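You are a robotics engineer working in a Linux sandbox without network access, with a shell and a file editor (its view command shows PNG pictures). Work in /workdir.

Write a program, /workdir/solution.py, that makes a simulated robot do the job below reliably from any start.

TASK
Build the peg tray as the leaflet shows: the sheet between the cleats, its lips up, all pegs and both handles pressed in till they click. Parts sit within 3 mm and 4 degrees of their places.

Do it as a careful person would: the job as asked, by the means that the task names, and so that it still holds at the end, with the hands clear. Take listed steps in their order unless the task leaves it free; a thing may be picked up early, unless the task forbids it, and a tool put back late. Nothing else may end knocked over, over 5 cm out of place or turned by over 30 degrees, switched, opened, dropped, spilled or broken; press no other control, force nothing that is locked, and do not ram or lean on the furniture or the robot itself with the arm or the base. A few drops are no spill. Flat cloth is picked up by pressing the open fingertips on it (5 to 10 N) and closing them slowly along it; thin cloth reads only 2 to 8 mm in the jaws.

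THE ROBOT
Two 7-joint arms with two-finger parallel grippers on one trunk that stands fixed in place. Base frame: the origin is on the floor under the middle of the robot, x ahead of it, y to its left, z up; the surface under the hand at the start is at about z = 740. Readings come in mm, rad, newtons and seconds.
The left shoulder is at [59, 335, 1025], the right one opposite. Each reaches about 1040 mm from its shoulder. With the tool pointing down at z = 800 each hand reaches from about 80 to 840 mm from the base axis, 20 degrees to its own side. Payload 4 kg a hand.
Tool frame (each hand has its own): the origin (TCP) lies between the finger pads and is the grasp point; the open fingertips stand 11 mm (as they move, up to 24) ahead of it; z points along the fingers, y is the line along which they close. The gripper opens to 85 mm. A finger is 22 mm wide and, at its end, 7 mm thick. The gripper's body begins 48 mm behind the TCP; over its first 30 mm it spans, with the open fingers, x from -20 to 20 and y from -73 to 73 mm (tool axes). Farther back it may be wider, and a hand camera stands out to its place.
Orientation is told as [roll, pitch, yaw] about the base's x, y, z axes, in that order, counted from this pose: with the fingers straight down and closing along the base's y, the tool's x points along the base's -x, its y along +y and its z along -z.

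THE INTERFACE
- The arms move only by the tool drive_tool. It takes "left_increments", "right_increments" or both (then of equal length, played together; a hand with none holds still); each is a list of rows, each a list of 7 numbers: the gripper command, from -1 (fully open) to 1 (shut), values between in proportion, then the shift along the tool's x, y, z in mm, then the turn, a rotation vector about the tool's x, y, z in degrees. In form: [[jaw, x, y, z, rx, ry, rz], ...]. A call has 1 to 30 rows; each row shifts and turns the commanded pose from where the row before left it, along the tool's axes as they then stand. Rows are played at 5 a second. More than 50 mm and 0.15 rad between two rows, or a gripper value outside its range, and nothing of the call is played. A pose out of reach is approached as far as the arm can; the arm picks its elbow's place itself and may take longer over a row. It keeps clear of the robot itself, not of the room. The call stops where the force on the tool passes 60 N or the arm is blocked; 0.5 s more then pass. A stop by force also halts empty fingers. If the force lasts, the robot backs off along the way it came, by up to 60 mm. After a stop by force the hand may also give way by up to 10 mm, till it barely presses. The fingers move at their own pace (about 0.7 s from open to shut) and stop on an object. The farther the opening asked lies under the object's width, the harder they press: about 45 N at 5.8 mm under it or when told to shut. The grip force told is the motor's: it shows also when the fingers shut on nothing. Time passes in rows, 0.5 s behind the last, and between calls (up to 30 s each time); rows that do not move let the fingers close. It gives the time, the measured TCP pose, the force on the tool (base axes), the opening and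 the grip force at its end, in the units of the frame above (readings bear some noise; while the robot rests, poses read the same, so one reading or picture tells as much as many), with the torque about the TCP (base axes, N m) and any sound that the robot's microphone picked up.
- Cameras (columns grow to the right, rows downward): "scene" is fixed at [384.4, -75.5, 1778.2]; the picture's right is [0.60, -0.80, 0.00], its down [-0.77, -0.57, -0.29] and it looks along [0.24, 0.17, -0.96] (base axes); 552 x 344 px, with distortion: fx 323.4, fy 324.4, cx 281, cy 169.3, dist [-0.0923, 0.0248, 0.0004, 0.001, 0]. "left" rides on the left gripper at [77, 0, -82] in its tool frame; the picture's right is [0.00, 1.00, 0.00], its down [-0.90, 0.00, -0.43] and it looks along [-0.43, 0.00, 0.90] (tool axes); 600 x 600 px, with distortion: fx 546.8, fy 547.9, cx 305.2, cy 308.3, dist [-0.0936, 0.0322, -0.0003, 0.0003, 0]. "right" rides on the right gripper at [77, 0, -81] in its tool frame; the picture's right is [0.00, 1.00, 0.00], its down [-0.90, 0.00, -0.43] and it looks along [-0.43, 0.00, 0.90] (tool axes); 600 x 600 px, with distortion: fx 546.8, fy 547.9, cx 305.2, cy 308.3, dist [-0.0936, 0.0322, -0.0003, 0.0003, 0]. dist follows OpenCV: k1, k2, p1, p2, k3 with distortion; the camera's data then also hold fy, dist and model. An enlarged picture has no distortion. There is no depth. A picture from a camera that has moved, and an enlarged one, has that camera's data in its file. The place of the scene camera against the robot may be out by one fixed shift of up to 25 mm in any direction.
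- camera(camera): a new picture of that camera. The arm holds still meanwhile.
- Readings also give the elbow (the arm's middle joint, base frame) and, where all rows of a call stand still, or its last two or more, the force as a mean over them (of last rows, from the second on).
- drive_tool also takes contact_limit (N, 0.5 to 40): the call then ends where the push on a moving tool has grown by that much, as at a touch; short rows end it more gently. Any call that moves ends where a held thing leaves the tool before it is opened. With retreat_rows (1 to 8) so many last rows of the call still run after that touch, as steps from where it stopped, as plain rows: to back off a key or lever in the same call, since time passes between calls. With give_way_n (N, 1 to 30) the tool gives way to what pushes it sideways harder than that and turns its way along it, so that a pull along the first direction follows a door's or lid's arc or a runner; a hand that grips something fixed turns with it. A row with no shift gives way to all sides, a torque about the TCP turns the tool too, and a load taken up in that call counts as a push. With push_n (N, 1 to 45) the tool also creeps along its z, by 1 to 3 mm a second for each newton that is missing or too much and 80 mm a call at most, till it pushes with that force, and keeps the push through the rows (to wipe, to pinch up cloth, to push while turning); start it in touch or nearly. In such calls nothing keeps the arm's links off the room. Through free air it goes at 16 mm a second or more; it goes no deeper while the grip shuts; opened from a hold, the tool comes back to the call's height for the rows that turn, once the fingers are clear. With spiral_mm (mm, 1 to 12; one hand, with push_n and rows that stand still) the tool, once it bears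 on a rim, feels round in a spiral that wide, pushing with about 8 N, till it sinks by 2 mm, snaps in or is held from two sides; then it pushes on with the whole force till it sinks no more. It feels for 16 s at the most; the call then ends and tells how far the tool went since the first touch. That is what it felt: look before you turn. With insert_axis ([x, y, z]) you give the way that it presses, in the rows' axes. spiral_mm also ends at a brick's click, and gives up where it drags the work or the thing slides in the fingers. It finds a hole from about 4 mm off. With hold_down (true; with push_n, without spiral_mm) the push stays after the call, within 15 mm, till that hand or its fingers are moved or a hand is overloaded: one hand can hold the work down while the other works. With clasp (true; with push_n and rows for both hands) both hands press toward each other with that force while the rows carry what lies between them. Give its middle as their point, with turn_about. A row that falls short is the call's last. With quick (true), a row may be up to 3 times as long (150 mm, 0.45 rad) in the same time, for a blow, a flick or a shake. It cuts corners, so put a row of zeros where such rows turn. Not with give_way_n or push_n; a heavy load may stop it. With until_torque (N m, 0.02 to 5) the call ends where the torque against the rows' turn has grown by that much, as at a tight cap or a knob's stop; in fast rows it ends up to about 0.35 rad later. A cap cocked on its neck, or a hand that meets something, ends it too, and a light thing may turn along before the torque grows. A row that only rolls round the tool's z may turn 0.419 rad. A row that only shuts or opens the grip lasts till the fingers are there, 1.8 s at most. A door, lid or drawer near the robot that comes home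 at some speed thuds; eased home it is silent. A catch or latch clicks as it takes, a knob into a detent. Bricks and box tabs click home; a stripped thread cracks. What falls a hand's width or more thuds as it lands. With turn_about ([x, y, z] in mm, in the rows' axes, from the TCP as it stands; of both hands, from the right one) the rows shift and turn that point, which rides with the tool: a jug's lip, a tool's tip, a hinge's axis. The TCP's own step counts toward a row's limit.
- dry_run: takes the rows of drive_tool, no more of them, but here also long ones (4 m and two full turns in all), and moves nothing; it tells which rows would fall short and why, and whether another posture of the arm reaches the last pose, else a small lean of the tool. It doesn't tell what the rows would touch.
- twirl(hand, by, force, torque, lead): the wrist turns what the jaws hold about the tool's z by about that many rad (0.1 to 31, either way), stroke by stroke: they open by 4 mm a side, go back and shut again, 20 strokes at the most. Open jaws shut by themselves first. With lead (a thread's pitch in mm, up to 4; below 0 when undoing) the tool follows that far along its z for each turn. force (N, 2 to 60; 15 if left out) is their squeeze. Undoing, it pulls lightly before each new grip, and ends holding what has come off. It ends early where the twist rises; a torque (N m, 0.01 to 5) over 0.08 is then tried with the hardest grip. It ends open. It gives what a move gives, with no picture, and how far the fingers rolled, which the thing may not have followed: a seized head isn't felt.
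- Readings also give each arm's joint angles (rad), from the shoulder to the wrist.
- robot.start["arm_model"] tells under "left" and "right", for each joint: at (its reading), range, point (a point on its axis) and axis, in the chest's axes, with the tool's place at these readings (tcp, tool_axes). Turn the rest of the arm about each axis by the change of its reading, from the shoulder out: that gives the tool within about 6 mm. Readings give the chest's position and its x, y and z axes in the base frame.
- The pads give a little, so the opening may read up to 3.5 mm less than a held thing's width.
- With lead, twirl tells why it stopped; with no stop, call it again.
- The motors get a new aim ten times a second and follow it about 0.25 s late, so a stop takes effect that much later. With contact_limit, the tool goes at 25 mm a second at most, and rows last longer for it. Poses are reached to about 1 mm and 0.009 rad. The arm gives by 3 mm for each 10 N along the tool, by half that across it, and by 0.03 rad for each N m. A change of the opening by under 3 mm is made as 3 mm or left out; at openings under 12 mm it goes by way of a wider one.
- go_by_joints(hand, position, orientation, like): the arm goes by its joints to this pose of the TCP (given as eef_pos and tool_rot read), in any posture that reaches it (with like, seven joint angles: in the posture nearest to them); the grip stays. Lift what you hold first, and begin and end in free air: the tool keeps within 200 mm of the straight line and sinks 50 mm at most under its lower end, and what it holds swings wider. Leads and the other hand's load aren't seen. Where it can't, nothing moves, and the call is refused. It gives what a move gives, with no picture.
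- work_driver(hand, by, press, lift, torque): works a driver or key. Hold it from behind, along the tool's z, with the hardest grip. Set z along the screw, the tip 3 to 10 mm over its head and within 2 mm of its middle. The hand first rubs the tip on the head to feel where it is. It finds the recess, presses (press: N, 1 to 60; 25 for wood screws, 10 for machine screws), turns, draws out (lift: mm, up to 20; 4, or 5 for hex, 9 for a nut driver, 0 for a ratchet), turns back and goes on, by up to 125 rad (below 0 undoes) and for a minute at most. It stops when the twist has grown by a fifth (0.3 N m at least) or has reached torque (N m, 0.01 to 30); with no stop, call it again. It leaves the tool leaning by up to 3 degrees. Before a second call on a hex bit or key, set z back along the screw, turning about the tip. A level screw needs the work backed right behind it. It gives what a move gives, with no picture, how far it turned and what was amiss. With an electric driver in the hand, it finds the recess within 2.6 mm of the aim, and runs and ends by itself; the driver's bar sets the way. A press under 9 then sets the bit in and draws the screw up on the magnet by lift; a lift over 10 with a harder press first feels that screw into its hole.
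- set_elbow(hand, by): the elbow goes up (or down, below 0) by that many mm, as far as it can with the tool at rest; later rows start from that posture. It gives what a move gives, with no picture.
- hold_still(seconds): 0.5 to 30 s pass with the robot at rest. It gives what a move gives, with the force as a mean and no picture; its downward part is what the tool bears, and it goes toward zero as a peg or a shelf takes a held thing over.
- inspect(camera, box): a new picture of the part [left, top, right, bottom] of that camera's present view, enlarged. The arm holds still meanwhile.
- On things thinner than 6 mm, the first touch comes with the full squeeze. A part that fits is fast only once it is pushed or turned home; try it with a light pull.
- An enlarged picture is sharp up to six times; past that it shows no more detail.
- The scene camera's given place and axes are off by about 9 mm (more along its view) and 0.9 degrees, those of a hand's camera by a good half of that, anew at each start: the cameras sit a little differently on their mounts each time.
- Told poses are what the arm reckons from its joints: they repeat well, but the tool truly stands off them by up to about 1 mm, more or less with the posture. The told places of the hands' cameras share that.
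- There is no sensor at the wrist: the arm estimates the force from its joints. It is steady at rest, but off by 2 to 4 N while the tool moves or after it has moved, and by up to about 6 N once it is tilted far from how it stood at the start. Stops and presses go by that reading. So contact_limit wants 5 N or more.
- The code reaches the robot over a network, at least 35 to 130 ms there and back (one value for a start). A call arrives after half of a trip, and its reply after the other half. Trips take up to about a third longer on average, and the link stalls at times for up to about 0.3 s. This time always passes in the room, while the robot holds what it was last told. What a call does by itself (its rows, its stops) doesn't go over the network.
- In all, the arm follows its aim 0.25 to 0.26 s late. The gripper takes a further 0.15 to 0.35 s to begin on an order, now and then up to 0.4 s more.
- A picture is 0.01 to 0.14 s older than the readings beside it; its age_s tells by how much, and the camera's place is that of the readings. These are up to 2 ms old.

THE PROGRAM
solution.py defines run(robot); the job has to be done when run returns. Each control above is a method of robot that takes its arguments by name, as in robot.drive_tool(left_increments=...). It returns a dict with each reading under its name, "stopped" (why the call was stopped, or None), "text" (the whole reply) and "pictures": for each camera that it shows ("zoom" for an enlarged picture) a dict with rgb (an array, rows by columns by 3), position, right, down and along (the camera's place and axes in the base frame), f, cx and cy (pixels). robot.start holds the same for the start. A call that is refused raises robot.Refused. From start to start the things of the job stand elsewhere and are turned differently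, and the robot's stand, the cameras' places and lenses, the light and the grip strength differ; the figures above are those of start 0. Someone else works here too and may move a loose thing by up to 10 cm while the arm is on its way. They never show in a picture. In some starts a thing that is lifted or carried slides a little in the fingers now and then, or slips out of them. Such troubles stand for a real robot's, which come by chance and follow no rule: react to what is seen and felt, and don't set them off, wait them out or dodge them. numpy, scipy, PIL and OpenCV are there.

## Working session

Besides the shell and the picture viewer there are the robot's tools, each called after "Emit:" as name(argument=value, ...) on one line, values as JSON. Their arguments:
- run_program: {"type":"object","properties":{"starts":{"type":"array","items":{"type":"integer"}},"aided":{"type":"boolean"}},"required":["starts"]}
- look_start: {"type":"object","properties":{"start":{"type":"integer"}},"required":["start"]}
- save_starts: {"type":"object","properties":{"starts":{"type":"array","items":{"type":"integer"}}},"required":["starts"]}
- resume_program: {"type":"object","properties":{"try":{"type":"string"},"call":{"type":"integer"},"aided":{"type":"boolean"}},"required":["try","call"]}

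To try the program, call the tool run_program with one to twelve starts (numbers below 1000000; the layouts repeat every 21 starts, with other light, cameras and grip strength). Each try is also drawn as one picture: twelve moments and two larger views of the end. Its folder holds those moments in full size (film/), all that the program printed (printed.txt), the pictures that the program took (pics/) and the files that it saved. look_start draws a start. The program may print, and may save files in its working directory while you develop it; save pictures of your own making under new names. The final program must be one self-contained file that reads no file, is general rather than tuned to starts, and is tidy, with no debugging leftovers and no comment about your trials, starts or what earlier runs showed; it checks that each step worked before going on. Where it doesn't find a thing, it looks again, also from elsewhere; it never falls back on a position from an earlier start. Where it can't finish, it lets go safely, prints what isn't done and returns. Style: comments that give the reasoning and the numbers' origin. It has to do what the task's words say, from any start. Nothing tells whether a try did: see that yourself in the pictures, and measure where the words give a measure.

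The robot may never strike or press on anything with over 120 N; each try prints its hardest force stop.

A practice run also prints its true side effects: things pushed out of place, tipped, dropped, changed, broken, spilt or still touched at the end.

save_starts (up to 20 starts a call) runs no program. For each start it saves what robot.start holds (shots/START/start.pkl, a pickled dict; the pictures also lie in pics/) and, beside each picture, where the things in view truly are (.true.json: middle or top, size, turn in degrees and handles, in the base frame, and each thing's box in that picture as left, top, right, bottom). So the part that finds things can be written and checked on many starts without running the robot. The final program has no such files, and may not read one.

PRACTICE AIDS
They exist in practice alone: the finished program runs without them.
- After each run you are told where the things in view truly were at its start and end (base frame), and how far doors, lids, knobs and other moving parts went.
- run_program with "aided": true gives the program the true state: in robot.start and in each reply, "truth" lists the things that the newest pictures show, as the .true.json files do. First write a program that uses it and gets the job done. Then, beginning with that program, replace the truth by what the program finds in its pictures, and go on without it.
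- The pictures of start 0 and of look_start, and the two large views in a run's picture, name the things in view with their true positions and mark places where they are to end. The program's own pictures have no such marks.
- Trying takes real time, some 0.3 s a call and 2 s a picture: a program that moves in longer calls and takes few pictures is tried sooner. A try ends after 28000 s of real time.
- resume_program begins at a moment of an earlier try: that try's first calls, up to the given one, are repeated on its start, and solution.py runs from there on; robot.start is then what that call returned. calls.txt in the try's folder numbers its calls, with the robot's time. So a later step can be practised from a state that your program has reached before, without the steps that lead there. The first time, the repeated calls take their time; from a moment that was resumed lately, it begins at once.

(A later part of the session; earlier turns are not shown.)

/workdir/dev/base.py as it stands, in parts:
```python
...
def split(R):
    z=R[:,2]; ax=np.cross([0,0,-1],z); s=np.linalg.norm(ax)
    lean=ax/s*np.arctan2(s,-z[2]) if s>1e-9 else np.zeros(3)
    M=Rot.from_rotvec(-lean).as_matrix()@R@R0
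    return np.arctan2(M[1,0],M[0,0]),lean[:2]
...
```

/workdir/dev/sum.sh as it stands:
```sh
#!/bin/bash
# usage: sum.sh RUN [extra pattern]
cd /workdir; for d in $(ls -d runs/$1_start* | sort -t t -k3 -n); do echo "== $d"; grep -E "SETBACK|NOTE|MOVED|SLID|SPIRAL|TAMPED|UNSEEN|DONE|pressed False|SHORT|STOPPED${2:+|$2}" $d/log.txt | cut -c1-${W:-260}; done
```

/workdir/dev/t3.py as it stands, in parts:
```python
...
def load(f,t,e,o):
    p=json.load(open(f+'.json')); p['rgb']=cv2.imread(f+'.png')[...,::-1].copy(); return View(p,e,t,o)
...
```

Emit:
run_program(starts=[68,69,70,71,72,73,74,75,76,77,78,79], aided=true)

```text
start 68: the program ran to its end; ended at 882 s after 492 calls; force stops 0; side effects: none; picture: runs/046_start68/film.png
truly, at the start (base frame, mm): tray board middle [671.0, 146.0, 750.0], turned -2.0 degrees; facing sheet middle [744.0, 428.0, 749.0], turned -3.0 degrees; locating peg middle [555.0, -152.0, 761.0], turned -90.0 degrees; locating peg middle [555.0, -200.0, 761.0], turned -90.0 degrees; locating peg middle [555.0, -248.0, 761.0], turned -90.0 degrees; locating peg middle [605.0, -152.0, 761.0], turned -90.0 degrees; locating peg middle [605.0, -200.0, 761.0], turned -90.0 degrees; locating peg middle [605.0, -248.0, 761.0], turned -90.0 degrees; carrying handle middle [740.0, -165.0, 775.0], turned -90.0 degrees; carrying handle middle [740.0, -235.0, 775.0], turned -90.0 degrees
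truly, at the end (base frame, mm): tray board middle [710.0, -17.0, 750.0], turned -3.0 degrees; facing sheet middle [711.0, -18.0, 765.0], turned -3.0 degrees; locating peg middle [807.0, -72.0, 761.0], turned -74.0 degrees; locating peg middle [707.0, -66.0, 762.0], turned -76.0 degrees; locating peg middle [607.0, -61.0, 762.0], turned -73.0 degrees; locating peg middle [813.0, 26.0, 761.0], turned -72.0 degrees; locating peg middle [713.0, 31.0, 761.0], turned -49.0 degrees; locating peg middle [613.0, 37.0, 761.0], turned -64.0 degrees; carrying handle middle [867.0, -27.0, 775.0], turned -3.0 degrees; carrying handle middle [553.0, -8.0, 775.0], turned -3.0 degrees
sheet: it slipped out of the jaws
sheet: the left arm was stopped: stopped in row 2 (left hand): the arm was blocked; the commanded pose is now the measured one
The tray is built.

start 69: the program ran to its end; ended at 684 s after 383 calls; force stops 0; side effects: none; picture: runs/046_start69/film.png
truly, at the start (base frame, mm): tray board middle [679.0, 174.0, 750.0], turned 145.0 degrees; facing sheet middle [732.0, 572.0, 749.0], turned -170.0 degrees; locating peg middle [555.0, -52.0, 761.0], turned -90.0 degrees; locating peg middle [555.0, -100.0, 761.0], turned -90.0 degrees; locating peg middle [555.0, -148.0, 761.0], turned -90.0 degrees; locating peg middle [605.0, -52.0, 761.0], turned -90.0 degrees; locating peg middle [605.0, -100.0, 761.0], turned -90.0 degrees; locating peg middle [605.0, -148.0, 761.0], turned -90.0 degrees; carrying handle middle [740.0, -65.0, 775.0], turned -90.0 degrees; carrying handle middle [740.0, -135.0, 775.0], turned -90.0 degrees
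truly, at the end (base frame, mm): tray board middle [680.0, 174.0, 750.0], turned 145.0 degrees; facing sheet middle [679.0, 174.0, 765.0], turned 145.0 degrees; locating peg middle [734.0, 77.0, 761.0], turned -72.0 degrees; locating peg middle [652.0, 134.0, 761.0], turned -66.0 degrees; locating peg middle [570.0, 191.0, 762.0], turned -64.0 degrees; locating peg middle [790.0, 157.0, 761.0], turned -66.0 degrees; locating peg middle [708.0, 214.0, 761.0], turned -65.0 degrees; locating peg middle [626.0, 271.0, 761.0], turned -55.0 degrees; carrying handle middle [809.0, 84.0, 775.0], turned -35.0 degrees; carrying handle middle [551.0, 264.0, 775.0], turned -35.0 degrees
The tray is built.

start 70: the program ran to its end; ended at 673 s after 383 calls; force stops 0; side effects: none; picture: runs/046_start70/film.png
truly, at the start (base frame, mm): tray board middle [698.0, 247.0, 750.0], turned -18.0 degrees; facing sheet middle [727.0, 528.0, 749.0], turned 173.0 degrees; locating peg middle [555.0, -2.0, 761.0], turned -90.0 degrees; locating peg middle [555.0, -50.0, 761.0], turned -90.0 degrees; locating peg middle [555.0, -98.0, 761.0], turned -90.0 degrees; locating peg middle [605.0, -2.0, 761.0], turned -90.0 degrees; locating peg middle [605.0, -50.0, 761.0], turned -90.0 degrees; locating peg middle [605.0, -98.0, 761.0], turned -90.0 degrees; carrying handle middle [740.0, -15.0, 775.0], turned -90.0 degrees; carrying handle middle [740.0, -85.0, 775.0], turned -90.0 degrees
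truly, at the end (base frame, mm): tray board middle [699.0, 246.0, 750.0], turned -18.0 degrees; facing sheet middle [698.0, 246.0, 765.0], turned 162.0 degrees; locating peg middle [779.0, 169.0, 761.0], turned -71.0 degrees; locating peg middle [684.0, 199.0, 762.0], turned -57.0 degrees; locating peg middle [588.0, 230.0, 762.0], turned -57.0 degrees; locating peg middle [809.0, 262.0, 762.0], turned -69.0 degrees; locating peg middle [714.0, 293.0, 762.0], turned -57.0 degrees; locating peg middle [618.0, 323.0, 761.0], turned -47.0 degrees; carrying handle middle [848.0, 198.0, 775.0], turned -18.0 degrees; carrying handle middle [549.0, 294.0, 775.0], turned -18.0 degrees
The tray is built.

start 71: the program ran to its end; ended at 1026 s after 511 calls; force stops 0; side effects: none; picture: runs/046_start71/film.png
truly, at the start (base frame, mm): tray board middle [738.0, 173.0, 750.0], turned -22.0 degrees; facing sheet middle [758.0, 534.0, 749.0], turned -41.0 degrees; locating peg middle [605.0, -102.0, 761.0], turned -90.0 degrees; locating peg middle [605.0, -150.0, 761.0], turned -90.0 degrees; locating peg middle [605.0, -198.0, 761.0], turned -90.0 degrees; locating peg middle [655.0, -102.0, 761.0], turned -90.0 degrees; locating peg middle [655.0, -150.0, 761.0], turned -90.0 degrees; locating peg middle [655.0, -198.0, 761.0], turned -90.0 degrees; carrying handle middle [790.0, -115.0, 775.0], turned -90.0 degrees; carrying handle middle [790.0, -185.0, 775.0], turned -90.0 degrees
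truly, at the end (base frame, mm): tray board middle [740.0, 173.0, 750.0], turned -22.0 degrees; facing sheet middle [740.0, 173.0, 765.0], turned -22.0 degrees; locating peg middle [814.0, 91.0, 762.0], turned -69.0 degrees; locating peg middle [722.0, 128.0, 761.0], turned -127.0 degrees; locating peg middle [629.0, 165.0, 761.0], turned -64.0 degrees; locating peg middle [851.0, 182.0, 761.0], turned -61.0 degrees; locating peg middle [758.0, 219.0, 762.0], turned -61.0 degrees; locating peg middle [665.0, 256.0, 761.0], turned -62.0 degrees; carrying handle middle [886.0, 115.0, 775.0], turned -22.0 degrees; carrying handle middle [594.0, 231.0, 775.0], turned -22.0 degrees
sheet: the sheet doesn't lie between the cleats
peg: it slipped out of the jaws
The tray is built.

start 72: the program ran to its end; ended at 732 s after 409 calls; force stops 0; side effects: none; picture: runs/046_start72/film.png
truly, at the start (base frame, mm): tray board middle [639.0, 195.0, 750.0], turned -81.0 degrees; facing sheet middle [694.0, 549.0, 749.0], turned 9.0 degrees; locating peg middle [555.0, -52.0, 761.0], turned -90.0 degrees; locating peg middle [555.0, -100.0, 761.0], turned -90.0 degrees; locating peg middle [555.0, -148.0, 761.0], turned -90.0 degrees; locating peg middle [605.0, -52.0, 761.0], turned -90.0 degrees; locating peg middle [605.0, -100.0, 761.0], turned -90.0 degrees; locating peg middle [605.0, -148.0, 761.0], turned -90.0 degrees; carrying handle middle [740.0, -65.0, 775.0], turned -90.0 degrees; carrying handle middle [740.0, -135.0, 775.0], turned -90.0 degrees
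truly, at the end (base frame, mm): tray board middle [640.0, 197.0, 750.0], turned -80.0 degrees; facing sheet middle [639.0, 197.0, 765.0], turned 99.0 degrees; locating peg middle [608.0, 90.0, 761.0], turned -70.0 degrees; locating peg middle [591.0, 188.0, 761.0], turned -70.0 degrees; locating peg middle [575.0, 287.0, 762.0], turned -45.0 degrees; locating peg middle [705.0, 106.0, 761.0], turned -70.0 degrees; locating peg middle [688.0, 205.0, 762.0], turned -60.0 degrees; locating peg middle [671.0, 303.0, 761.0], turned -50.0 degrees; carrying handle middle [613.0, 351.0, 775.0], turned -81.0 degrees; carrying handle middle [666.0, 42.0, 775.0], turned -80.0 degrees
The tray is built.

start 73: the program ran to its end; ended at 678 s after 376 calls; force stops 0; side effects: none; picture: runs/046_start73/film.png
truly, at the start (base frame, mm): tray board middle [682.0, 126.0, 750.0], turned 10.0 degrees; facing sheet middle [687.0, 440.0, 749.0], turned 16.0 degrees; locating peg middle [555.0, -102.0, 761.0], turned -90.0 degrees; locating peg middle [555.0, -150.0, 761.0], turned -90.0 degrees; locating peg middle [555.0, -198.0, 761.0], turned -90.0 degrees; locating peg middle [605.0, -102.0, 761.0], turned -90.0 degrees; locating peg middle [605.0, -150.0, 761.0], turned -90.0 degrees; locating peg middle [605.0, -198.0, 761.0], turned -90.0 degrees; carrying handle middle [740.0, -115.0, 775.0], turned -90.0 degrees; carrying handle middle [740.0, -185.0, 775.0], turned -90.0 degrees
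truly, at the end (base frame, mm): tray board middle [683.0, 126.0, 750.0], turned 9.0 degrees; facing sheet middle [683.0, 126.0, 765.0], turned 9.0 degrees; locating peg middle [576.0, 158.0, 762.0], turned -65.0 degrees; locating peg middle [675.0, 174.0, 761.0], turned -60.0 degrees; locating peg middle [773.0, 191.0, 761.0], turned -51.0 degrees; locating peg middle [592.0, 61.0, 762.0], turned -72.0 degrees; locating peg middle [691.0, 78.0, 761.0], turned -70.0 degrees; locating peg middle [789.0, 94.0, 761.0], turned -70.0 degrees; carrying handle middle [838.0, 152.0, 775.0], turned 9.0 degrees; carrying handle middle [528.0, 100.0, 775.0], turned 9.0 degrees
The tray is built.

start 74: the program ran to its end; ended at 686 s after 395 calls; force stops 0; side effects: none; picture: runs/046_start74/film.png
truly, at the start (base frame, mm): tray board middle [743.0, 156.0, 750.0], turned 15.0 degrees; facing sheet middle [771.0, 458.0, 749.0], turned 21.0 degrees; locating peg middle [605.0, -102.0, 761.0], turned -90.0 degrees; locating peg middle [605.0, -150.0, 761.0], turned -90.0 degrees; locating peg middle [605.0, -198.0, 761.0], turned -90.0 degrees; locating peg middle [655.0, -102.0, 761.0], turned -90.0 degrees; locating peg middle [655.0, -150.0, 761.0], turned -90.0 degrees; locating peg middle [655.0, -198.0, 761.0], turned -90.0 degrees; carrying handle middle [790.0, -115.0, 775.0], turned -90.0 degrees; carrying handle middle [790.0, -185.0, 775.0], turned -90.0 degrees
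truly, at the end (base frame, mm): tray board middle [744.0, 157.0, 750.0], turned 15.0 degrees; facing sheet middle [744.0, 157.0, 765.0], turned 15.0 degrees; locating peg middle [634.0, 179.0, 762.0], turned -65.0 degrees; locating peg middle [731.0, 204.0, 761.0], turned -65.0 degrees; locating peg middle [828.0, 230.0, 762.0], turned -55.0 degrees; locating peg middle [660.0, 84.0, 761.0], turned -75.0 degrees; locating peg middle [756.0, 110.0, 762.0], turned -65.0 degrees; locating peg middle [853.0, 135.0, 762.0], turned -64.0 degrees; carrying handle middle [895.0, 197.0, 775.0], turned 15.0 degrees; carrying handle middle [592.0, 117.0, 775.0], turned 15.0 degrees
The tray is built.

start 75: the program ran to its end; ended at 947 s after 501 calls; force stops 0; side effects: none; picture: runs/046_start75/film.png
truly, at the start (base frame, mm): tray board middle [711.0, 255.0, 750.0], turned -92.0 degrees; facing sheet middle [738.0, 602.0, 749.0], turned 6.0 degrees; locating peg middle [555.0, -52.0, 761.0], turned -90.0 degrees; locating peg middle [555.0, -100.0, 761.0], turned -90.0 degrees; locating peg middle [555.0, -148.0, 761.0], turned -90.0 degrees; locating peg middle [605.0, -52.0, 761.0], turned -90.0 degrees; locating peg middle [605.0, -100.0, 761.0], turned -90.0 degrees; locating peg middle [605.0, -148.0, 761.0], turned -90.0 degrees; carrying handle middle [740.0, -65.0, 775.0], turned -90.0 degrees; carrying handle middle [740.0, -135.0, 775.0], turned -90.0 degrees
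truly, at the end (base frame, mm): tray board middle [712.0, 256.0, 750.0], turned -92.0 degrees; facing sheet middle [713.0, 256.0, 765.0], turned -92.0 degrees; locating peg middle [660.0, 158.0, 762.0], turned -63.0 degrees; locating peg middle [664.0, 258.0, 762.0], turned -57.0 degrees; locating peg middle [666.0, 358.0, 762.0], turned -46.0 degrees; locating peg middle [758.0, 155.0, 762.0], turned -62.0 degrees; locating peg middle [761.0, 255.0, 762.0], turned -56.0 degrees; locating peg middle [764.0, 355.0, 761.0], turned -54.0 degrees; carrying handle middle [717.0, 413.0, 775.0], turned -92.0 degrees; carrying handle middle [707.0, 99.0, 775.0], turned -92.0 degrees
peg: it slipped out of the jaws
The tray is built.

start 76: the program ran to its end; ended at 706 s after 391 calls; force stops 0; side effects: none; picture: runs/046_start76/film.png
truly, at the start (base frame, mm): tray board middle [719.0, 179.0, 750.0], turned 102.0 degrees; facing sheet middle [725.0, 514.0, 749.0], turned -14.0 degrees; locating peg middle [555.0, -52.0, 761.0], turned -90.0 degrees; locating peg middle [555.0, -100.0, 761.0], turned -90.0 degrees; locating peg middle [555.0, -148.0, 761.0], turned -90.0 degrees; locating peg middle [605.0, -52.0, 761.0], turned -90.0 degrees; locating peg middle [605.0, -100.0, 761.0], turned -90.0 degrees; locating peg middle [605.0, -148.0, 761.0], turned -90.0 degrees; carrying handle middle [740.0, -65.0, 775.0], turned -90.0 degrees; carrying handle middle [740.0, -135.0, 775.0], turned -90.0 degrees
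truly, at the end (base frame, mm): tray board middle [720.0, 179.0, 750.0], turned 103.0 degrees; facing sheet middle [720.0, 179.0, 765.0], turned -77.0 degrees; locating peg middle [694.0, 71.0, 761.0], turned -80.0 degrees; locating peg middle [672.0, 168.0, 761.0], turned -66.0 degrees; locating peg middle [650.0, 266.0, 761.0], turned -50.0 degrees; locating peg middle [790.0, 92.0, 761.0], turned -77.0 degrees; locating peg middle [768.0, 190.0, 762.0], turned -57.0 degrees; locating peg middle [746.0, 287.0, 761.0], turned -56.0 degrees; carrying handle middle [686.0, 332.0, 775.0], turned -77.0 degrees; carrying handle middle [754.0, 26.0, 775.0], turned -77.0 degrees
The tray is built.

start 77: the program ran to its end; ended at 2208 s after 975 calls; force stops 0; side effects: none; picture: runs/046_start77/film.png
truly, at the start (base frame, mm): tray board middle [694.0, 180.0, 750.0], turned 7.0 degrees; facing sheet middle [692.0, 449.0, 749.0], turned 175.0 degrees; locating peg middle [555.0, -2.0, 761.0], turned -90.0 degrees; locating peg middle [555.0, -50.0, 761.0], turned -90.0 degrees; locating peg middle [555.0, -98.0, 761.0], turned -90.0 degrees; locating peg middle [605.0, -2.0, 761.0], turned -90.0 degrees; locating peg middle [605.0, -50.0, 761.0], turned -90.0 degrees; locating peg middle [605.0, -98.0, 761.0], turned -90.0 degrees; carrying handle middle [740.0, -15.0, 775.0], turned -90.0 degrees; carrying handle middle [740.0, -85.0, 775.0], turned -90.0 degrees
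truly, at the end (base frame, mm): tray board middle [695.0, 181.0, 750.0], turned 7.0 degrees; facing sheet middle [695.0, 181.0, 765.0], turned -173.0 degrees; locating peg middle [590.0, 218.0, 762.0], turned -66.0 degrees; locating peg middle [689.0, 230.0, 761.0], turned -107.0 degrees; locating peg middle [555.0, -98.0, 761.0], turned -90.0 degrees; locating peg middle [601.0, 121.0, 762.0], turned -96.0 degrees; locating peg middle [700.0, 132.0, 762.0], turned -75.0 degrees; locating peg middle [605.0, -98.0, 761.0], turned -90.0 degrees; carrying handle middle [740.0, -15.0, 775.0], turned -90.0 degrees; carrying handle middle [539.0, 163.0, 775.0], turned -174.0 degrees
peg: it can't be reached
peg: it can't be reached
peg: it can't be reached
peg: it can't be reached
peg: it can't be reached
peg: it can't be reached
peg: it can't be reached
peg: it can't be reached
peg: it can't be reached
peg: it can't be reached
peg: it can't be reached
peg: it can't be reached
handle: the left arm can't reach there
handle: the left arm can't reach there
handle: the left arm can't reach there
handle: the left arm can't reach there
handle: the left arm can't reach there
handle: the left arm can't reach there
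handle: the left arm can't reach there
handle: the left arm can't reach there
handle: the left arm can't reach there
handle: the left arm can't reach there
handle: the left arm can't reach there
handle: the left arm can't reach there
handle: the left arm can't reach there
handle: the left arm can't reach there

start 78: the program ran to its end; ended at 730 s after 422 calls; force stops 0; side effects: none; picture: runs/046_start78/film.png
truly, at the start (base frame, mm): tray board middle [737.0, 67.0, 750.0], turned 97.0 degrees; facing sheet middle [686.0, 496.0, 749.0], turned -44.0 degrees; locating peg middle [555.0, -152.0, 761.0], turned -90.0 degrees; locating peg middle [555.0, -200.0, 761.0], turned -90.0 degrees; locating peg middle [555.0, -248.0, 761.0], turned -90.0 degrees; locating peg middle [605.0, -152.0, 761.0], turned -90.0 degrees; locating peg middle [605.0, -200.0, 761.0], turned -90.0 degrees; locating peg middle [605.0, -248.0, 761.0], turned -90.0 degrees; carrying handle middle [740.0, -165.0, 775.0], turned -90.0 degrees; carrying handle middle [740.0, -235.0, 775.0], turned -90.0 degrees
truly, at the end (base frame, mm): tray board middle [738.0, 68.0, 750.0], turned 97.0 degrees; facing sheet middle [738.0, 67.0, 765.0], turned -82.0 degrees; locating peg middle [702.0, -38.0, 761.0], turned -76.0 degrees; locating peg middle [689.0, 61.0, 762.0], turned -64.0 degrees; locating peg middle [677.0, 160.0, 762.0], turned -53.0 degrees; locating peg middle [799.0, -25.0, 761.0], turned -80.0 degrees; locating peg middle [786.0, 74.0, 761.0], turned -67.0 degrees; locating peg middle [774.0, 173.0, 761.0], turned -53.0 degrees; carrying handle middle [717.0, 223.0, 775.0], turned -83.0 degrees; carrying handle middle [758.0, -88.0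, 775.0], turned -82.0 degrees
The tray is built.

start 79: the program ran to its end; ended at 966 s after 481 calls; force stops 0; side effects: none; picture: runs/046_start79/film.png
truly, at the start (base frame, mm): tray board middle [699.0, 248.0, 750.0], turned 7.0 degrees; facing sheet middle [698.0, 619.0, 749.0], turned 36.0 degrees; locating peg middle [555.0, -52.0, 761.0], turned -90.0 degrees; locating peg middle [555.0, -100.0, 761.0], turned -90.0 degrees; locating peg middle [555.0, -148.0, 761.0], turned -90.0 degrees; locating peg middle [605.0, -52.0, 761.0], turned -90.0 degrees; locating peg middle [605.0, -100.0, 761.0], turned -90.0 degrees; locating peg middle [605.0, -148.0, 761.0], turned -90.0 degrees; carrying handle middle [740.0, -65.0, 775.0], turned -90.0 degrees; carrying handle middle [740.0, -135.0, 775.0], turned -90.0 degrees
truly, at the end (base frame, mm): tray board middle [700.0, 247.0, 750.0], turned 7.0 degrees; facing sheet middle [700.0, 247.0, 765.0], turned 7.0 degrees; locating peg middle [594.0, 283.0, 762.0], turned -51.0 degrees; locating peg middle [694.0, 296.0, 762.0], turned -55.0 degrees; locating peg middle [793.0, 308.0, 762.0], turned -46.0 degrees; locating peg middle [606.0, 186.0, 761.0], turned -73.0 degrees; locating peg middle [706.0, 198.0, 761.0], turned -64.0 degrees; locating peg middle [805.0, 211.0, 761.0], turned -150.0 degrees; carrying handle middle [855.0, 266.0, 775.0], turned 7.0 degrees; carrying handle middle [544.0, 228.0, 775.0], turned 7.0 degrees
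sheet: it slipped out of the jaws
peg: it slipped out of the jaws
The tray is built.
```

```bash
cd /workdir; cp dev/final_v1.py solution.py; W=170 dev/sum.sh 046 "CRASH|BLIND|watched 1" | grep -v "^DONE True" | cut -c1-200
```

```text
== runs/046_start68
      NOTE [60 drive_tool 125.4] stopped in row 4 (left hand): the held thing left the tool; the commanded pose is now the measured one
SETBACK sheet it slipped out of the jaws 60 
      NOTE [104 drive_tool 195.6] stopped in row 2 (left hand): the arm was blocked; the commanded pose is now the measured one
   STOPPED l 195.60 <[678.2 263.3 848.1] y177.1 t3.6> aim-err [0. 0. 0.] F [0.2, 3.3, -0.7] o 3.60 ['stops so far: 1', 'stopped in row 2 (left hand): the arm was blocked;
SETBACK sheet the left arm was stopped: stopped in row 2 (left hand): the arm was blocked; the commanded pose is now the measured one 104 
      MOVED [105] tray board [671. 146. 750.] [709. -18. 750.] -3.00
      MOVED [112] facing sheet [674. 181. 785.] [676. 189. 749.] -3.00
watched 2 mark 0.68 in seat <[ 0.4  0.9 30. ] y-0.3 t0.8> slid <[-0.6 -0.6  5.8] y-0.2 t0.8> SLID
== runs/046_start69
watched 2 mark 0.63 in seat <[-1.5 -1.6 25.5] y0.5 t1.5> slid <[-4.1 -1.4  0.9] y0.4 t1.8> SLID
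== runs/046_start70
== runs/046_start71
UNSEEN
SETBACK sheet the sheet doesn't lie between the cleats 75 
      NOTE [246 drive_tool 448.6] stopped in row 9 (left hand): the held thing left the tool; the commanded pose is now the measured one
SETBACK peg it slipped out of the jaws 246 
watched 2 mark 0.68 in seat <[-2.9  0.1 23.6] y-0.2 t1.1> slid <[-2.7  1.3 -2.8] y-0.0 t1.3> SLID
== runs/046_start72
watched 2 mark 0.66 in seat <[ 3.5  0.8 24.9] y-0.7 t0.1> slid <[4.4 0.9 0. ] y-0.4 t0.0> SLID
== runs/046_start73
watched 2 mark 0.62 in seat <[ 3.2 -0.5 24.8] y0.4 t0.3> slid <[ 4.7 -0.1  0.5] y0.4 t0.4> SLID
== runs/046_start74
watched 1 mark 0.60 in seat <[-0.1  0.3 26.5] y0.0 t0.3> slid <[0.9 0.5 1.1] y0.0 t0.3> 
== runs/046_start75
      NOTE [230 drive_tool 424.4] stopped in row 30 (left hand): the held thing left the tool; the commanded pose is now the measured one
SETBACK peg it slipped out of the jaws 230 
watched 2 mark 0.64 in seat <[-3.8 -0.4 25.3] y-0.2 t0.5> slid <[-4.3 -1.6  0.5] y0.2 t0.5> SLID
== runs/046_start76
== runs/046_start77
SETBACK peg it can't be reached 242 
SETBACK peg it can't be reached 247 
SETBACK peg it can't be reached 252 
SETBACK peg it can't be reached 257 
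SETBACK peg it can't be reached 262 
SETBACK peg it can't be reached 267 
SETBACK peg it can't be reached 272 
SETBACK peg it can't be reached 277 
SETBACK peg it can't be reached 282 
SETBACK peg it can't be reached 287 
SETBACK peg it can't be reached 292 
SETBACK peg it can't be reached 297 
   SHORT l 450.10 <[706.1   9.2 947.5] y153.5 t25.6> aim-err [0. 0. 0.] F [2.5, 1.0, 0.1] o 85.30 ['left hand out of reach, approached as far as the arm can: row 7 (row 7
SETBACK handle the left arm can't reach there 313 
   SHORT l 558.40 <[706.7  12.4 947.9] y153.3 t25.4> aim-err [0. 0. 0.] F [0.6, 2.2, 1.4] o 85.30 ['left hand out of reach, approached as far as the arm can: row 7 (row 7
SETBACK handle the left arm can't reach there 351 
   SHORT l 664.00 <[707.8  11.9 950.9] y153.5 t25.6> aim-err [0. 0. 0.] F [0.7, 2.7, 0.2] o 85.30 ['left hand out of reach, approached as far as the arm can: row 7 (row 7
SETBACK handle the left arm can't reach there 388 
   SHORT l 768.60 <[708.   11.4 950.5] y153.6 t25.6> aim-err [0. 0. 0.] F [0.1, 2.7, 0.2] o 85.30 ['left hand out of reach, approached as far as the arm can: row 7 (row 7
SETBACK handle the left arm can't reach there 425 
   SHORT l 875.30 <[705.8   9.7 949.2] y153.2 t25.5> aim-err [0. 0. 0.] F [1.0, 1.9, 0.3] o 85.30 ['left hand out of reach, approached as far as the arm can: row 7 (row 7
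SETBACK handle the left arm can't reach there 462 
   SHORT l 975.40 <[707.4  11.4 949. ] y153.6 t25.6> aim-err [0. 0. 0.] F [0.9, 3.5, -1.1] o 85.30 ['left hand out of reach, approached as far as the arm can: row 7 (row 
SETBACK handle the left arm can't reach there 499 
   SHORT l 1077.90 <[707.3  12.9 950.1] y153.7 t25.1> aim-err [0. 0. 0.] F [-0.8, 2.1, 1.5] o 85.30 ['left hand out of reach, approached as far as the arm can: row 7 (row
SETBACK handle the left arm can't reach there 536 
   SHORT l 1182.80 <[708.5  12.  949.5] y153.7 t25.6> aim-err [0. 0. 0.] F [-0.4, 2.3, -0.5] o 85.30 ['left hand out of reach, approached as far as the arm can: row 7 (ro
SETBACK handle the left arm can't reach there 573 
   SHORT l 1284.90 <[706.5  10.9 951. ] y153.7 t25.6> aim-err [0. 0. 0.] F [-0.9, 3.0, 1.1] o 85.30 ['left hand out of reach, approached as far as the arm can: row 7 (row
SETBACK handle the left arm can't reach there 610 
   SHORT l 1397.70 <[707.6  11.1 948.7] y153.5 t25.6> aim-err [0. 0. 0.] F [-1.3, 2.5, 0.4] o 85.30 ['left hand out of reach, approached as far as the arm can: row 7 (row
SETBACK handle the left arm can't reach there 647 
   SHORT l 1503.80 <[707.6  11.5 950.2] y153.6 t25.6> aim-err [0. 0. 0.] F [0.3, 1.3, 0.0] o 85.30 ['left hand out of reach, approached as far as the arm can: row 7 (row 
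SETBACK handle the left arm can't reach there 684 
   SHORT l 1618.40 <[706.8  12.2 949.8] y153.8 t25.3> aim-err [0. 0. 0.] F [0.1, 1.2, 0.6] o 85.30 ['left hand out of reach, approached as far as the arm can: row 7 (row 
SETBACK handle the left arm can't reach there 721 
   SHORT l 1720.00 <[706.3  10.3 949.7] y153.5 t25.4> aim-err [0. 0. 0.] F [0.2, 2.3, 2.0] o 85.30 ['left hand out of reach, approached as far as the arm can: row 7 (row 
SETBACK handle the left arm can't reach there 758 
   SHORT l 1817.30 <[707.3  12.1 949.8] y153.7 t25.6> aim-err [0. 0. 0.] F [-0.3, 1.3, 1.4] o 85.30 ['left hand out of reach, approached as far as the arm can: row 7 (row
SETBACK handle the left arm can't reach there 795 
watched 2 mark 0.30 in seat <[ 0.7 -4.7 29.7] y-4.0 t3.1> slid <[ 0.3 -3.6  4.7] y-3.9 t3.3> SLID
watched 2 mark 0.38 in seat <[ -1.4 -40.5  62.2] y5.5 t66.7> slid <[ -1.6 -39.3  37.3] y5.7 t66.9> SLID
UNSEEN
pressed False 10.6/1,1,-0 8.1/-1,0,0 4.9/-1,2,1 1.9/-1,1,1 -1.2/-1,1,1 -4.0/0,1,1 at <[-0.3  0.1 -4. ] y-0.1 t0.3>
watched 2 mark 0.31 in seat <[ 0.5 -7.3 29.5] y-2.9 t7.0> slid <[ 0.3 -6.7  4.6] y-2.8 t7.0> SLID
watched 2 mark 0.62 in seat <[ -0.  -43.4  64.2] y2.6 t79.9> slid <[ -0.4 -42.8  39.3] y2.4 t79.8> SLID
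pressed False 5.5/0,1,2 2.8/-0,1,3 -0.2/-1,2,2 -2.2/-4,-0,5 -5.0/-5,-1,4 at <[ 0.4 11.6 -5. ] y-0.2 t60.0>
TAMPED right <[539.8 165.3 829.3] y-43.9 t10.0> False 12.7/-1,2,2 9.7/-1,1,3 6.9/-1,0,4 3.5/-1,1,3 0.7/-1,2,2 -2.4/-1,2,2 -5.4/-1,2,2
pressed False 10.3/-1,2,0 7.2/-1,1,0 4.7/-1,1,2 1.6/-2,2,2 1.4/-2,1,5 1.2/-2,1,6 0.8/-3,-0,10 at <[ 0.2 -0.5  0.8] y0.1 t0.8>
TAMPED right <[539.7 167.1 829.3] y-43.8 t10.0> True 12.9/-1,1,2 9.7/-1,1,1 6.8/0,1,1 3.9/0,0,2 1.3/-0,1,4 1.1/-0,1,8 1.0/-0,1,11 0.9/-1,1,14 0.8/-1,1,17 -0.2/-1,-0,19*
DONE CAP
== runs/046_start78
== runs/046_start79
      NOTE [41 drive_tool 100.5] stopped in row 8 (left hand): the held thing left the tool; the commanded pose is now the measured one
SETBACK sheet it slipped out of the jaws 41 
      NOTE [255 drive_tool 459.2] stopped in row 23 (left hand): the held thing left the tool; the commanded pose is now the measured one
SETBACK peg it slipped out of the jaws 255 
```

```bash
cd /workdir; grep -vE "^pressed|^own|true-bel|^lifts|^refit|^grasped" runs/046_start77/log.txt | head -40 | cut -c1-210; grep -m1 SHORT runs/046_start77/log.txt | cut -c1-700; python3 - <<'E'
import pickle,glob
for f in sorted(glob.glob('shots/*/start.pkl'),key=lambda f:int(f.split('/')[1]))[:40]:
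    s=pickle.load(open(f,'rb')); print(f.split('/')[1],s['left_joint angles'],s['right_joint angles'])
print([ (j['range']) for j in s['arm_model']['left']['joints']] if 'joints' in s['arm_model']['left'] else s['arm_model']['left'].keys())
E
```

```text
calibrated right [-6.34  0.89 -6.55] [-0.21 -0.51  0.12] slip 0.73 rms 0.06 [9, 9, 8, 10, 5] <[693.7 180.7 756. ] y6.7 t0.0>
calibrated left [ 0.64 -2.09 -2.63] [ 0.41  0.75 -0.23] slip 0.69 rms 0.08 [10, 10, 9, 9, 4] <[693.4 180.6 756. ] y6.7 t0.0>
state None
sheet <[690.4 449.2 740. ] y175.4 t0.0> plan left <[  0. -94.  26.] y0.0 t0.0> 3.14
   felt l 98.60 <[698.2 543.3 765.7] y175.4 t0.0> aim-err [0. 0. 0.] F [-0.3, 0.7, 2.2] o 24.50 ["stopped in row 8 (left hand): the force on the tool changed by as much as was asked; the commanded pose now lies
depth [ 0.2   0.37 -0.3 ]
   lifted 58 22.5 l 103.10 <[698.1 542.6 824.7] y175.4 t0.3> aim-err [-0.05 -0.35 -0.05] F [2.2, 0.9, -4.0] o 2.50 
sheet in board 6 <[ 0.8 -1.5 12.9] y0.2 t0.1> droop -1.72 slid <[-0.6 -0.5 -0.2] y0.2 t0.3> board <[0.1 0.1 0. ] y-0.0 t0.0>
sheet in board 6 <[0.5 0.  6.7] y-0.3 t0.3> droop -1.82 slid <[ 0.1 -0.1  0.3] y-0.1 t0.2> board <[-0.  0.  0.] y0.0 t0.0>
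sheet in board 6 <[-1.   0.1  7.3] y0.1 t0.1> droop -1.78 slid <[ 0.2 -0.3 -0.2] y0.0 t0.1> board <[-0.  0. -0.] y0.0 t0.0>
sheet in board 6 <[-0.1  0.4  7.2] y0.2 t0.2> droop -1.72 slid <[-0.1  0.2  0. ] y0.1 t0.0> board <[-0.  0.  0.] y0.0 t0.0>
sheet in board 6 <[ 0.7 -0.1  7. ] y-0.3 t0.2> droop -1.96 slid <[-0.2 -0.1  0.3] y-0.0 t0.2> board <[-0.  0.  0.] y0.0 t0.0>
sheet in board 6 <[ 0.2 -0.1  6.1] y0.2 t0.1> droop -1.63 slid <[ 0.3  0.  -0.5] y-0.0 t0.1> board <[-0. -0.  0.] y0.0 t0.0>
is_laid <[ 0.1  0.1 -0.9] y-0.1 t0.2> 0.29
found <[604.4  -1.6 758. ] y-7.8 t0.0> <[554.6  -1.6 758. ] y-7.1 t0.0> <[604.6 -49.6 758. ] y3.0 t0.0> <[554.6 -49.7 758. ] y-6.1 t0.0> <[604.7 -97.6 758. ] y-0.3 t0.0> <[554.7 -97.7 758. ] y2.7 t0.0> <[739.2 
PART 1 86 167.90
NOT-COULD left <[604.4  -1.6 782.3] y152.2 t0.0> <[599.9 120.4 782.3] y156.7 t0.0>
plan right stop 0 cost 0.55 true True hold <[ 5.   0.  24.3] y0.0 t0.0> pick <[600.7  -4.9 782.3] y-137.8 t0.0> put <[595.9 117.4 782.3] y-143.3 t0.0> goal tilt 0.00
PART 2 121 241.90
NOT-COULD left <[554.6  -1.6 782.3] y142.9 t0.0> <[588.8 217.8 782.3] y166.7 t0.0>
plan left stop 0 cost 1.14 true True hold <[ 0.2  0.  26.6] y0.0 t15.0> pick <[554.4  -1.5 784.6] y142.9 t15.0> put <[588.6 217.9 784.6] y166.7 t15.0> goal tilt 0.00
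PART 3 156 296.10
NOT-COULD left <[604.6 -49.6 782.3] y143.0 t0.0> <[699.3 132.2 782.3] y166.7 t0.0>
NOT-COULD left <[604.4 -49.5 784.6] y143.0 t15.0> <[699.1 132.3 784.6] y166.7 t15.0>
plan right stop 0 cost 1.39 true True hold <[ 2.   0.  26.5] y0.0 t20.0> pick <[602.8 -50.4 784.5] y-157.0 t20.0> put <[697.7 131.1 784.5] y-143.3 t20.0> goal tilt 0.00
PART 4 195 353.60
NOT-COULD left <[554.6 -49.7 782.3] y143.9 t0.0> <[688.3 229.6 782.3] y166.7 t0.0>
NOT-COULD left <[554.4 -49.5 784.6] y143.9 t15.0> <[688.1 229.6 784.6] y166.7 t15.0>
NOT-COULD left <[554.5 -49.9 784.6] y83.9 t15.0> <[688.4 229.4 784.6] y106.7 t15.0>
plan right stop 0 cost 2.09 true True hold <[ 5.9  0.  26.8] y0.0 t30.0> pick <[552.  -55.  784.8] y-116.1 t30.0> put <[684.2 225.3 784.8] y-133.3 t30.0> goal tilt 0.00
PART 5 236 414.30
NOT-COULD left <[598.2 -92.1 783.8] y139.7 t10.0> <[791.3 145.9 783.8] y166.7 t10.0>
NOT-COULD left <[601.6 -94.9 785.2] y139.7 t25.0> <[795.5 144.8 785.2] y166.7 t25.0>
NOT-COULD left <[604.8 -97.4 784.6] y-110.3 t15.0> <[799.3 144.  784.6] y-43.3 t15.0>
NOT-COULD left <[ 600.2 -101.3  784.8] y39.7 t30.0> <[794.8 140.4 784.8] y36.7 t30.0>
SETBACK peg it can't be reached 242 
NOT-COULD left <[598.2 -92.1 783.8] y139.7 t10.0> <[791.3 145.9 783.8] y166.7 t10.0>
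NOT-COULD left <[601.6 -94.9 785.2] y139.7 t25.0> <[795.5 144.8 785.2] y166.7 t25.0>
NOT-COULD left <[604.8 -97.4 784.6] y-110.3 t15.0> <[799.3 144.  784.6] y-43.3 t15.0>
NOT-COULD left <[ 600.2 -101.3  784.8] y39.7 t30.0> <[794.8 140.4 784.8] y36.7 t30.0>
   SHORT l 450.10 <[706.1   9.2 947.5] y153.5 t25.6> aim-err [0. 0. 0.] F [2.5, 1.0, 0.1] o 85.30 ['left hand out of reach, approached as far as the arm can: row 7 (row 7: joint 1 at its end (1 is at the shoulder); short by 9.0 mm and 0.0 rad)']
0 [-0.171, 0.581, -0.857, 1.401, 0.438, 1.356, 2.447] [-0.454, 0.567, -1.168, 1.417, 0.52, 1.491, 2.447]
1 [-0.248, 0.482, -0.845, 1.354, 0.356, 1.461, 2.564] [-0.087, 0.543, -0.709, 1.386, 0.353, 1.342, 2.512]
2 [-0.026, 0.251, -0.555, 1.517, 0.134, 1.41, 2.606] [-0.592, 0.36, -1.281, 1.548, 0.344, 1.492, 2.442]
3 [-0.269, 0.571, -0.895, 1.504, 0.456, 1.285, 2.463] [-0.023, 0.571, -0.702, 1.311, 0.361, 1.384, 2.477]
4 [-0.365, 0.646, -1.178, 1.403, 0.592, 1.477, 2.351] [-0.494, 0.508, -1.117, 1.436, 0.454, 1.477, 2.525]
5 [0.023, 0.41, -0.735, 1.419, 0.274, 1.415, 2.384] [-0.436, 0.579, -1.119, 1.484, 0.524, 1.403, 2.435]
6 [0.049, 0.246, -0.456, 1.539, 0.11, 1.382, 2.628] [-0.134, 0.328, -0.777, 1.511, 0.232, 1.396, 2.485]
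7 [-0.414, 0.649, -1.213, 1.447, 0.609, 1.457, 2.346] [0.024, 0.564, -0.597, 1.374, 0.318, 1.3, 2.51]
8 [-0.45, 0.602, -1.211, 1.419, 0.562, 1.497, 2.403] [-0.534, 0.623, -1.29, 1.484, 0.6, 1.48, 2.386]
9 [-0.129, 0.374, -0.482, 1.52, 0.178, 1.29, 2.768] [-0.456, 0.564, -1.183, 1.386, 0.517, 1.527, 2.452]
10 [-0.068, 0.508, -0.67, 1.319, 0.311, 1.419, 2.557] [-0.485, 0.546, -1.175, 1.414, 0.501, 1.504, 2.475]
11 [0.051, 0.579, -0.634, 1.276, 0.337, 1.391, 2.478] [-0.431, 0.585, -1.117, 1.489, 0.527, 1.396, 2.429]
12 [-0.454, 0.686, -1.295, 1.459, 0.656, 1.487, 2.309] [0.072, 0.337, -0.59, 1.391, 0.185, 1.471, 2.489]
13 [-0.49, 0.45, -1.018, 1.466, 0.384, 1.438, 2.608] [-0.192, 0.288, -0.798, 1.477, 0.208, 1.463, 2.534]
14 [-0.546, 0.454, -1.035, 1.557, 0.398, 1.36, 2.613] [-0.351, 0.579, -1.072, 1.405, 0.506, 1.45, 2.433]
15 [0.351, 0.429, -0.356, 1.372, 0.148, 1.365, 2.433] [-0.894, 0.658, -1.6, 1.62, 0.658, 1.55, 2.41]
16 [-0.515, 0.506, -1.047, 1.59, 0.45, 1.309, 2.545] [-0.473, 0.525, -1.091, 1.487, 0.469, 1.412, 2.505]
17 [-0.159, 0.48, -0.693, 1.438, 0.307, 1.333, 2.59] [-0.019, 0.323, -0.663, 1.435, 0.197, 1.449, 2.499]
18 [-0.051, 0.162, -0.454, 1.562, 0.07, 1.431, 2.733] [-0.485, 0.592, -1.136, 1.56, 0.546, 1.34, 2.429]
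19 [-0.564, 0.483, -1.428, 1.532, 0.478, 1.539, 2.278] [-0.229, 0.564, -0.895, 1.421, 0.44, 1.365, 2.463]
dict_keys(['at', 'range', 'point', 'axis', 'slides', 'tcp', 'tool_axes'])
```

Emit:
save_starts(starts=[77])

```text
shots/77: start.pkl, pics/000_scene.true.json, pics/000_right.true.json, pics/000_left.true.json
```

```bash
cd /workdir; ls; ls runs | tail -30; wc -l src/*.py; md5sum solution.py dev/final_v1.py
```

```text
__pycache__
dev
pics
runs
shots
solution.py
src
src_v1
src_v2
src_v3
src_v4
src_v5
src_v6
src_v7
start0
041_start57
042_start39
042_start47
042_start50
043_start20
043_start58
043_start59
043_start60
043_start61
043_start62
043_start63
043_start64
043_start65
043_start66
043_start67
043_start68
044_start68
045_start68
046_start68
046_start69
046_start70
046_start71
046_start72
046_start73
046_start74
046_start75
046_start76
046_start77
046_start78
046_start79
  168 src/1_head.py
  322 src/2_view.py
  302 src/3_solid.py
  323 src/4_arm.py
  139 src/5_cell.py
  167 src/6_sheet.py
  443 src/7_parts.py
   62 src/9_run.py
 1926 total
24639c0c166d80aee774d785d75ae590  solution.py
24639c0c166d80aee774d785d75ae590  dev/final_v1.py
```

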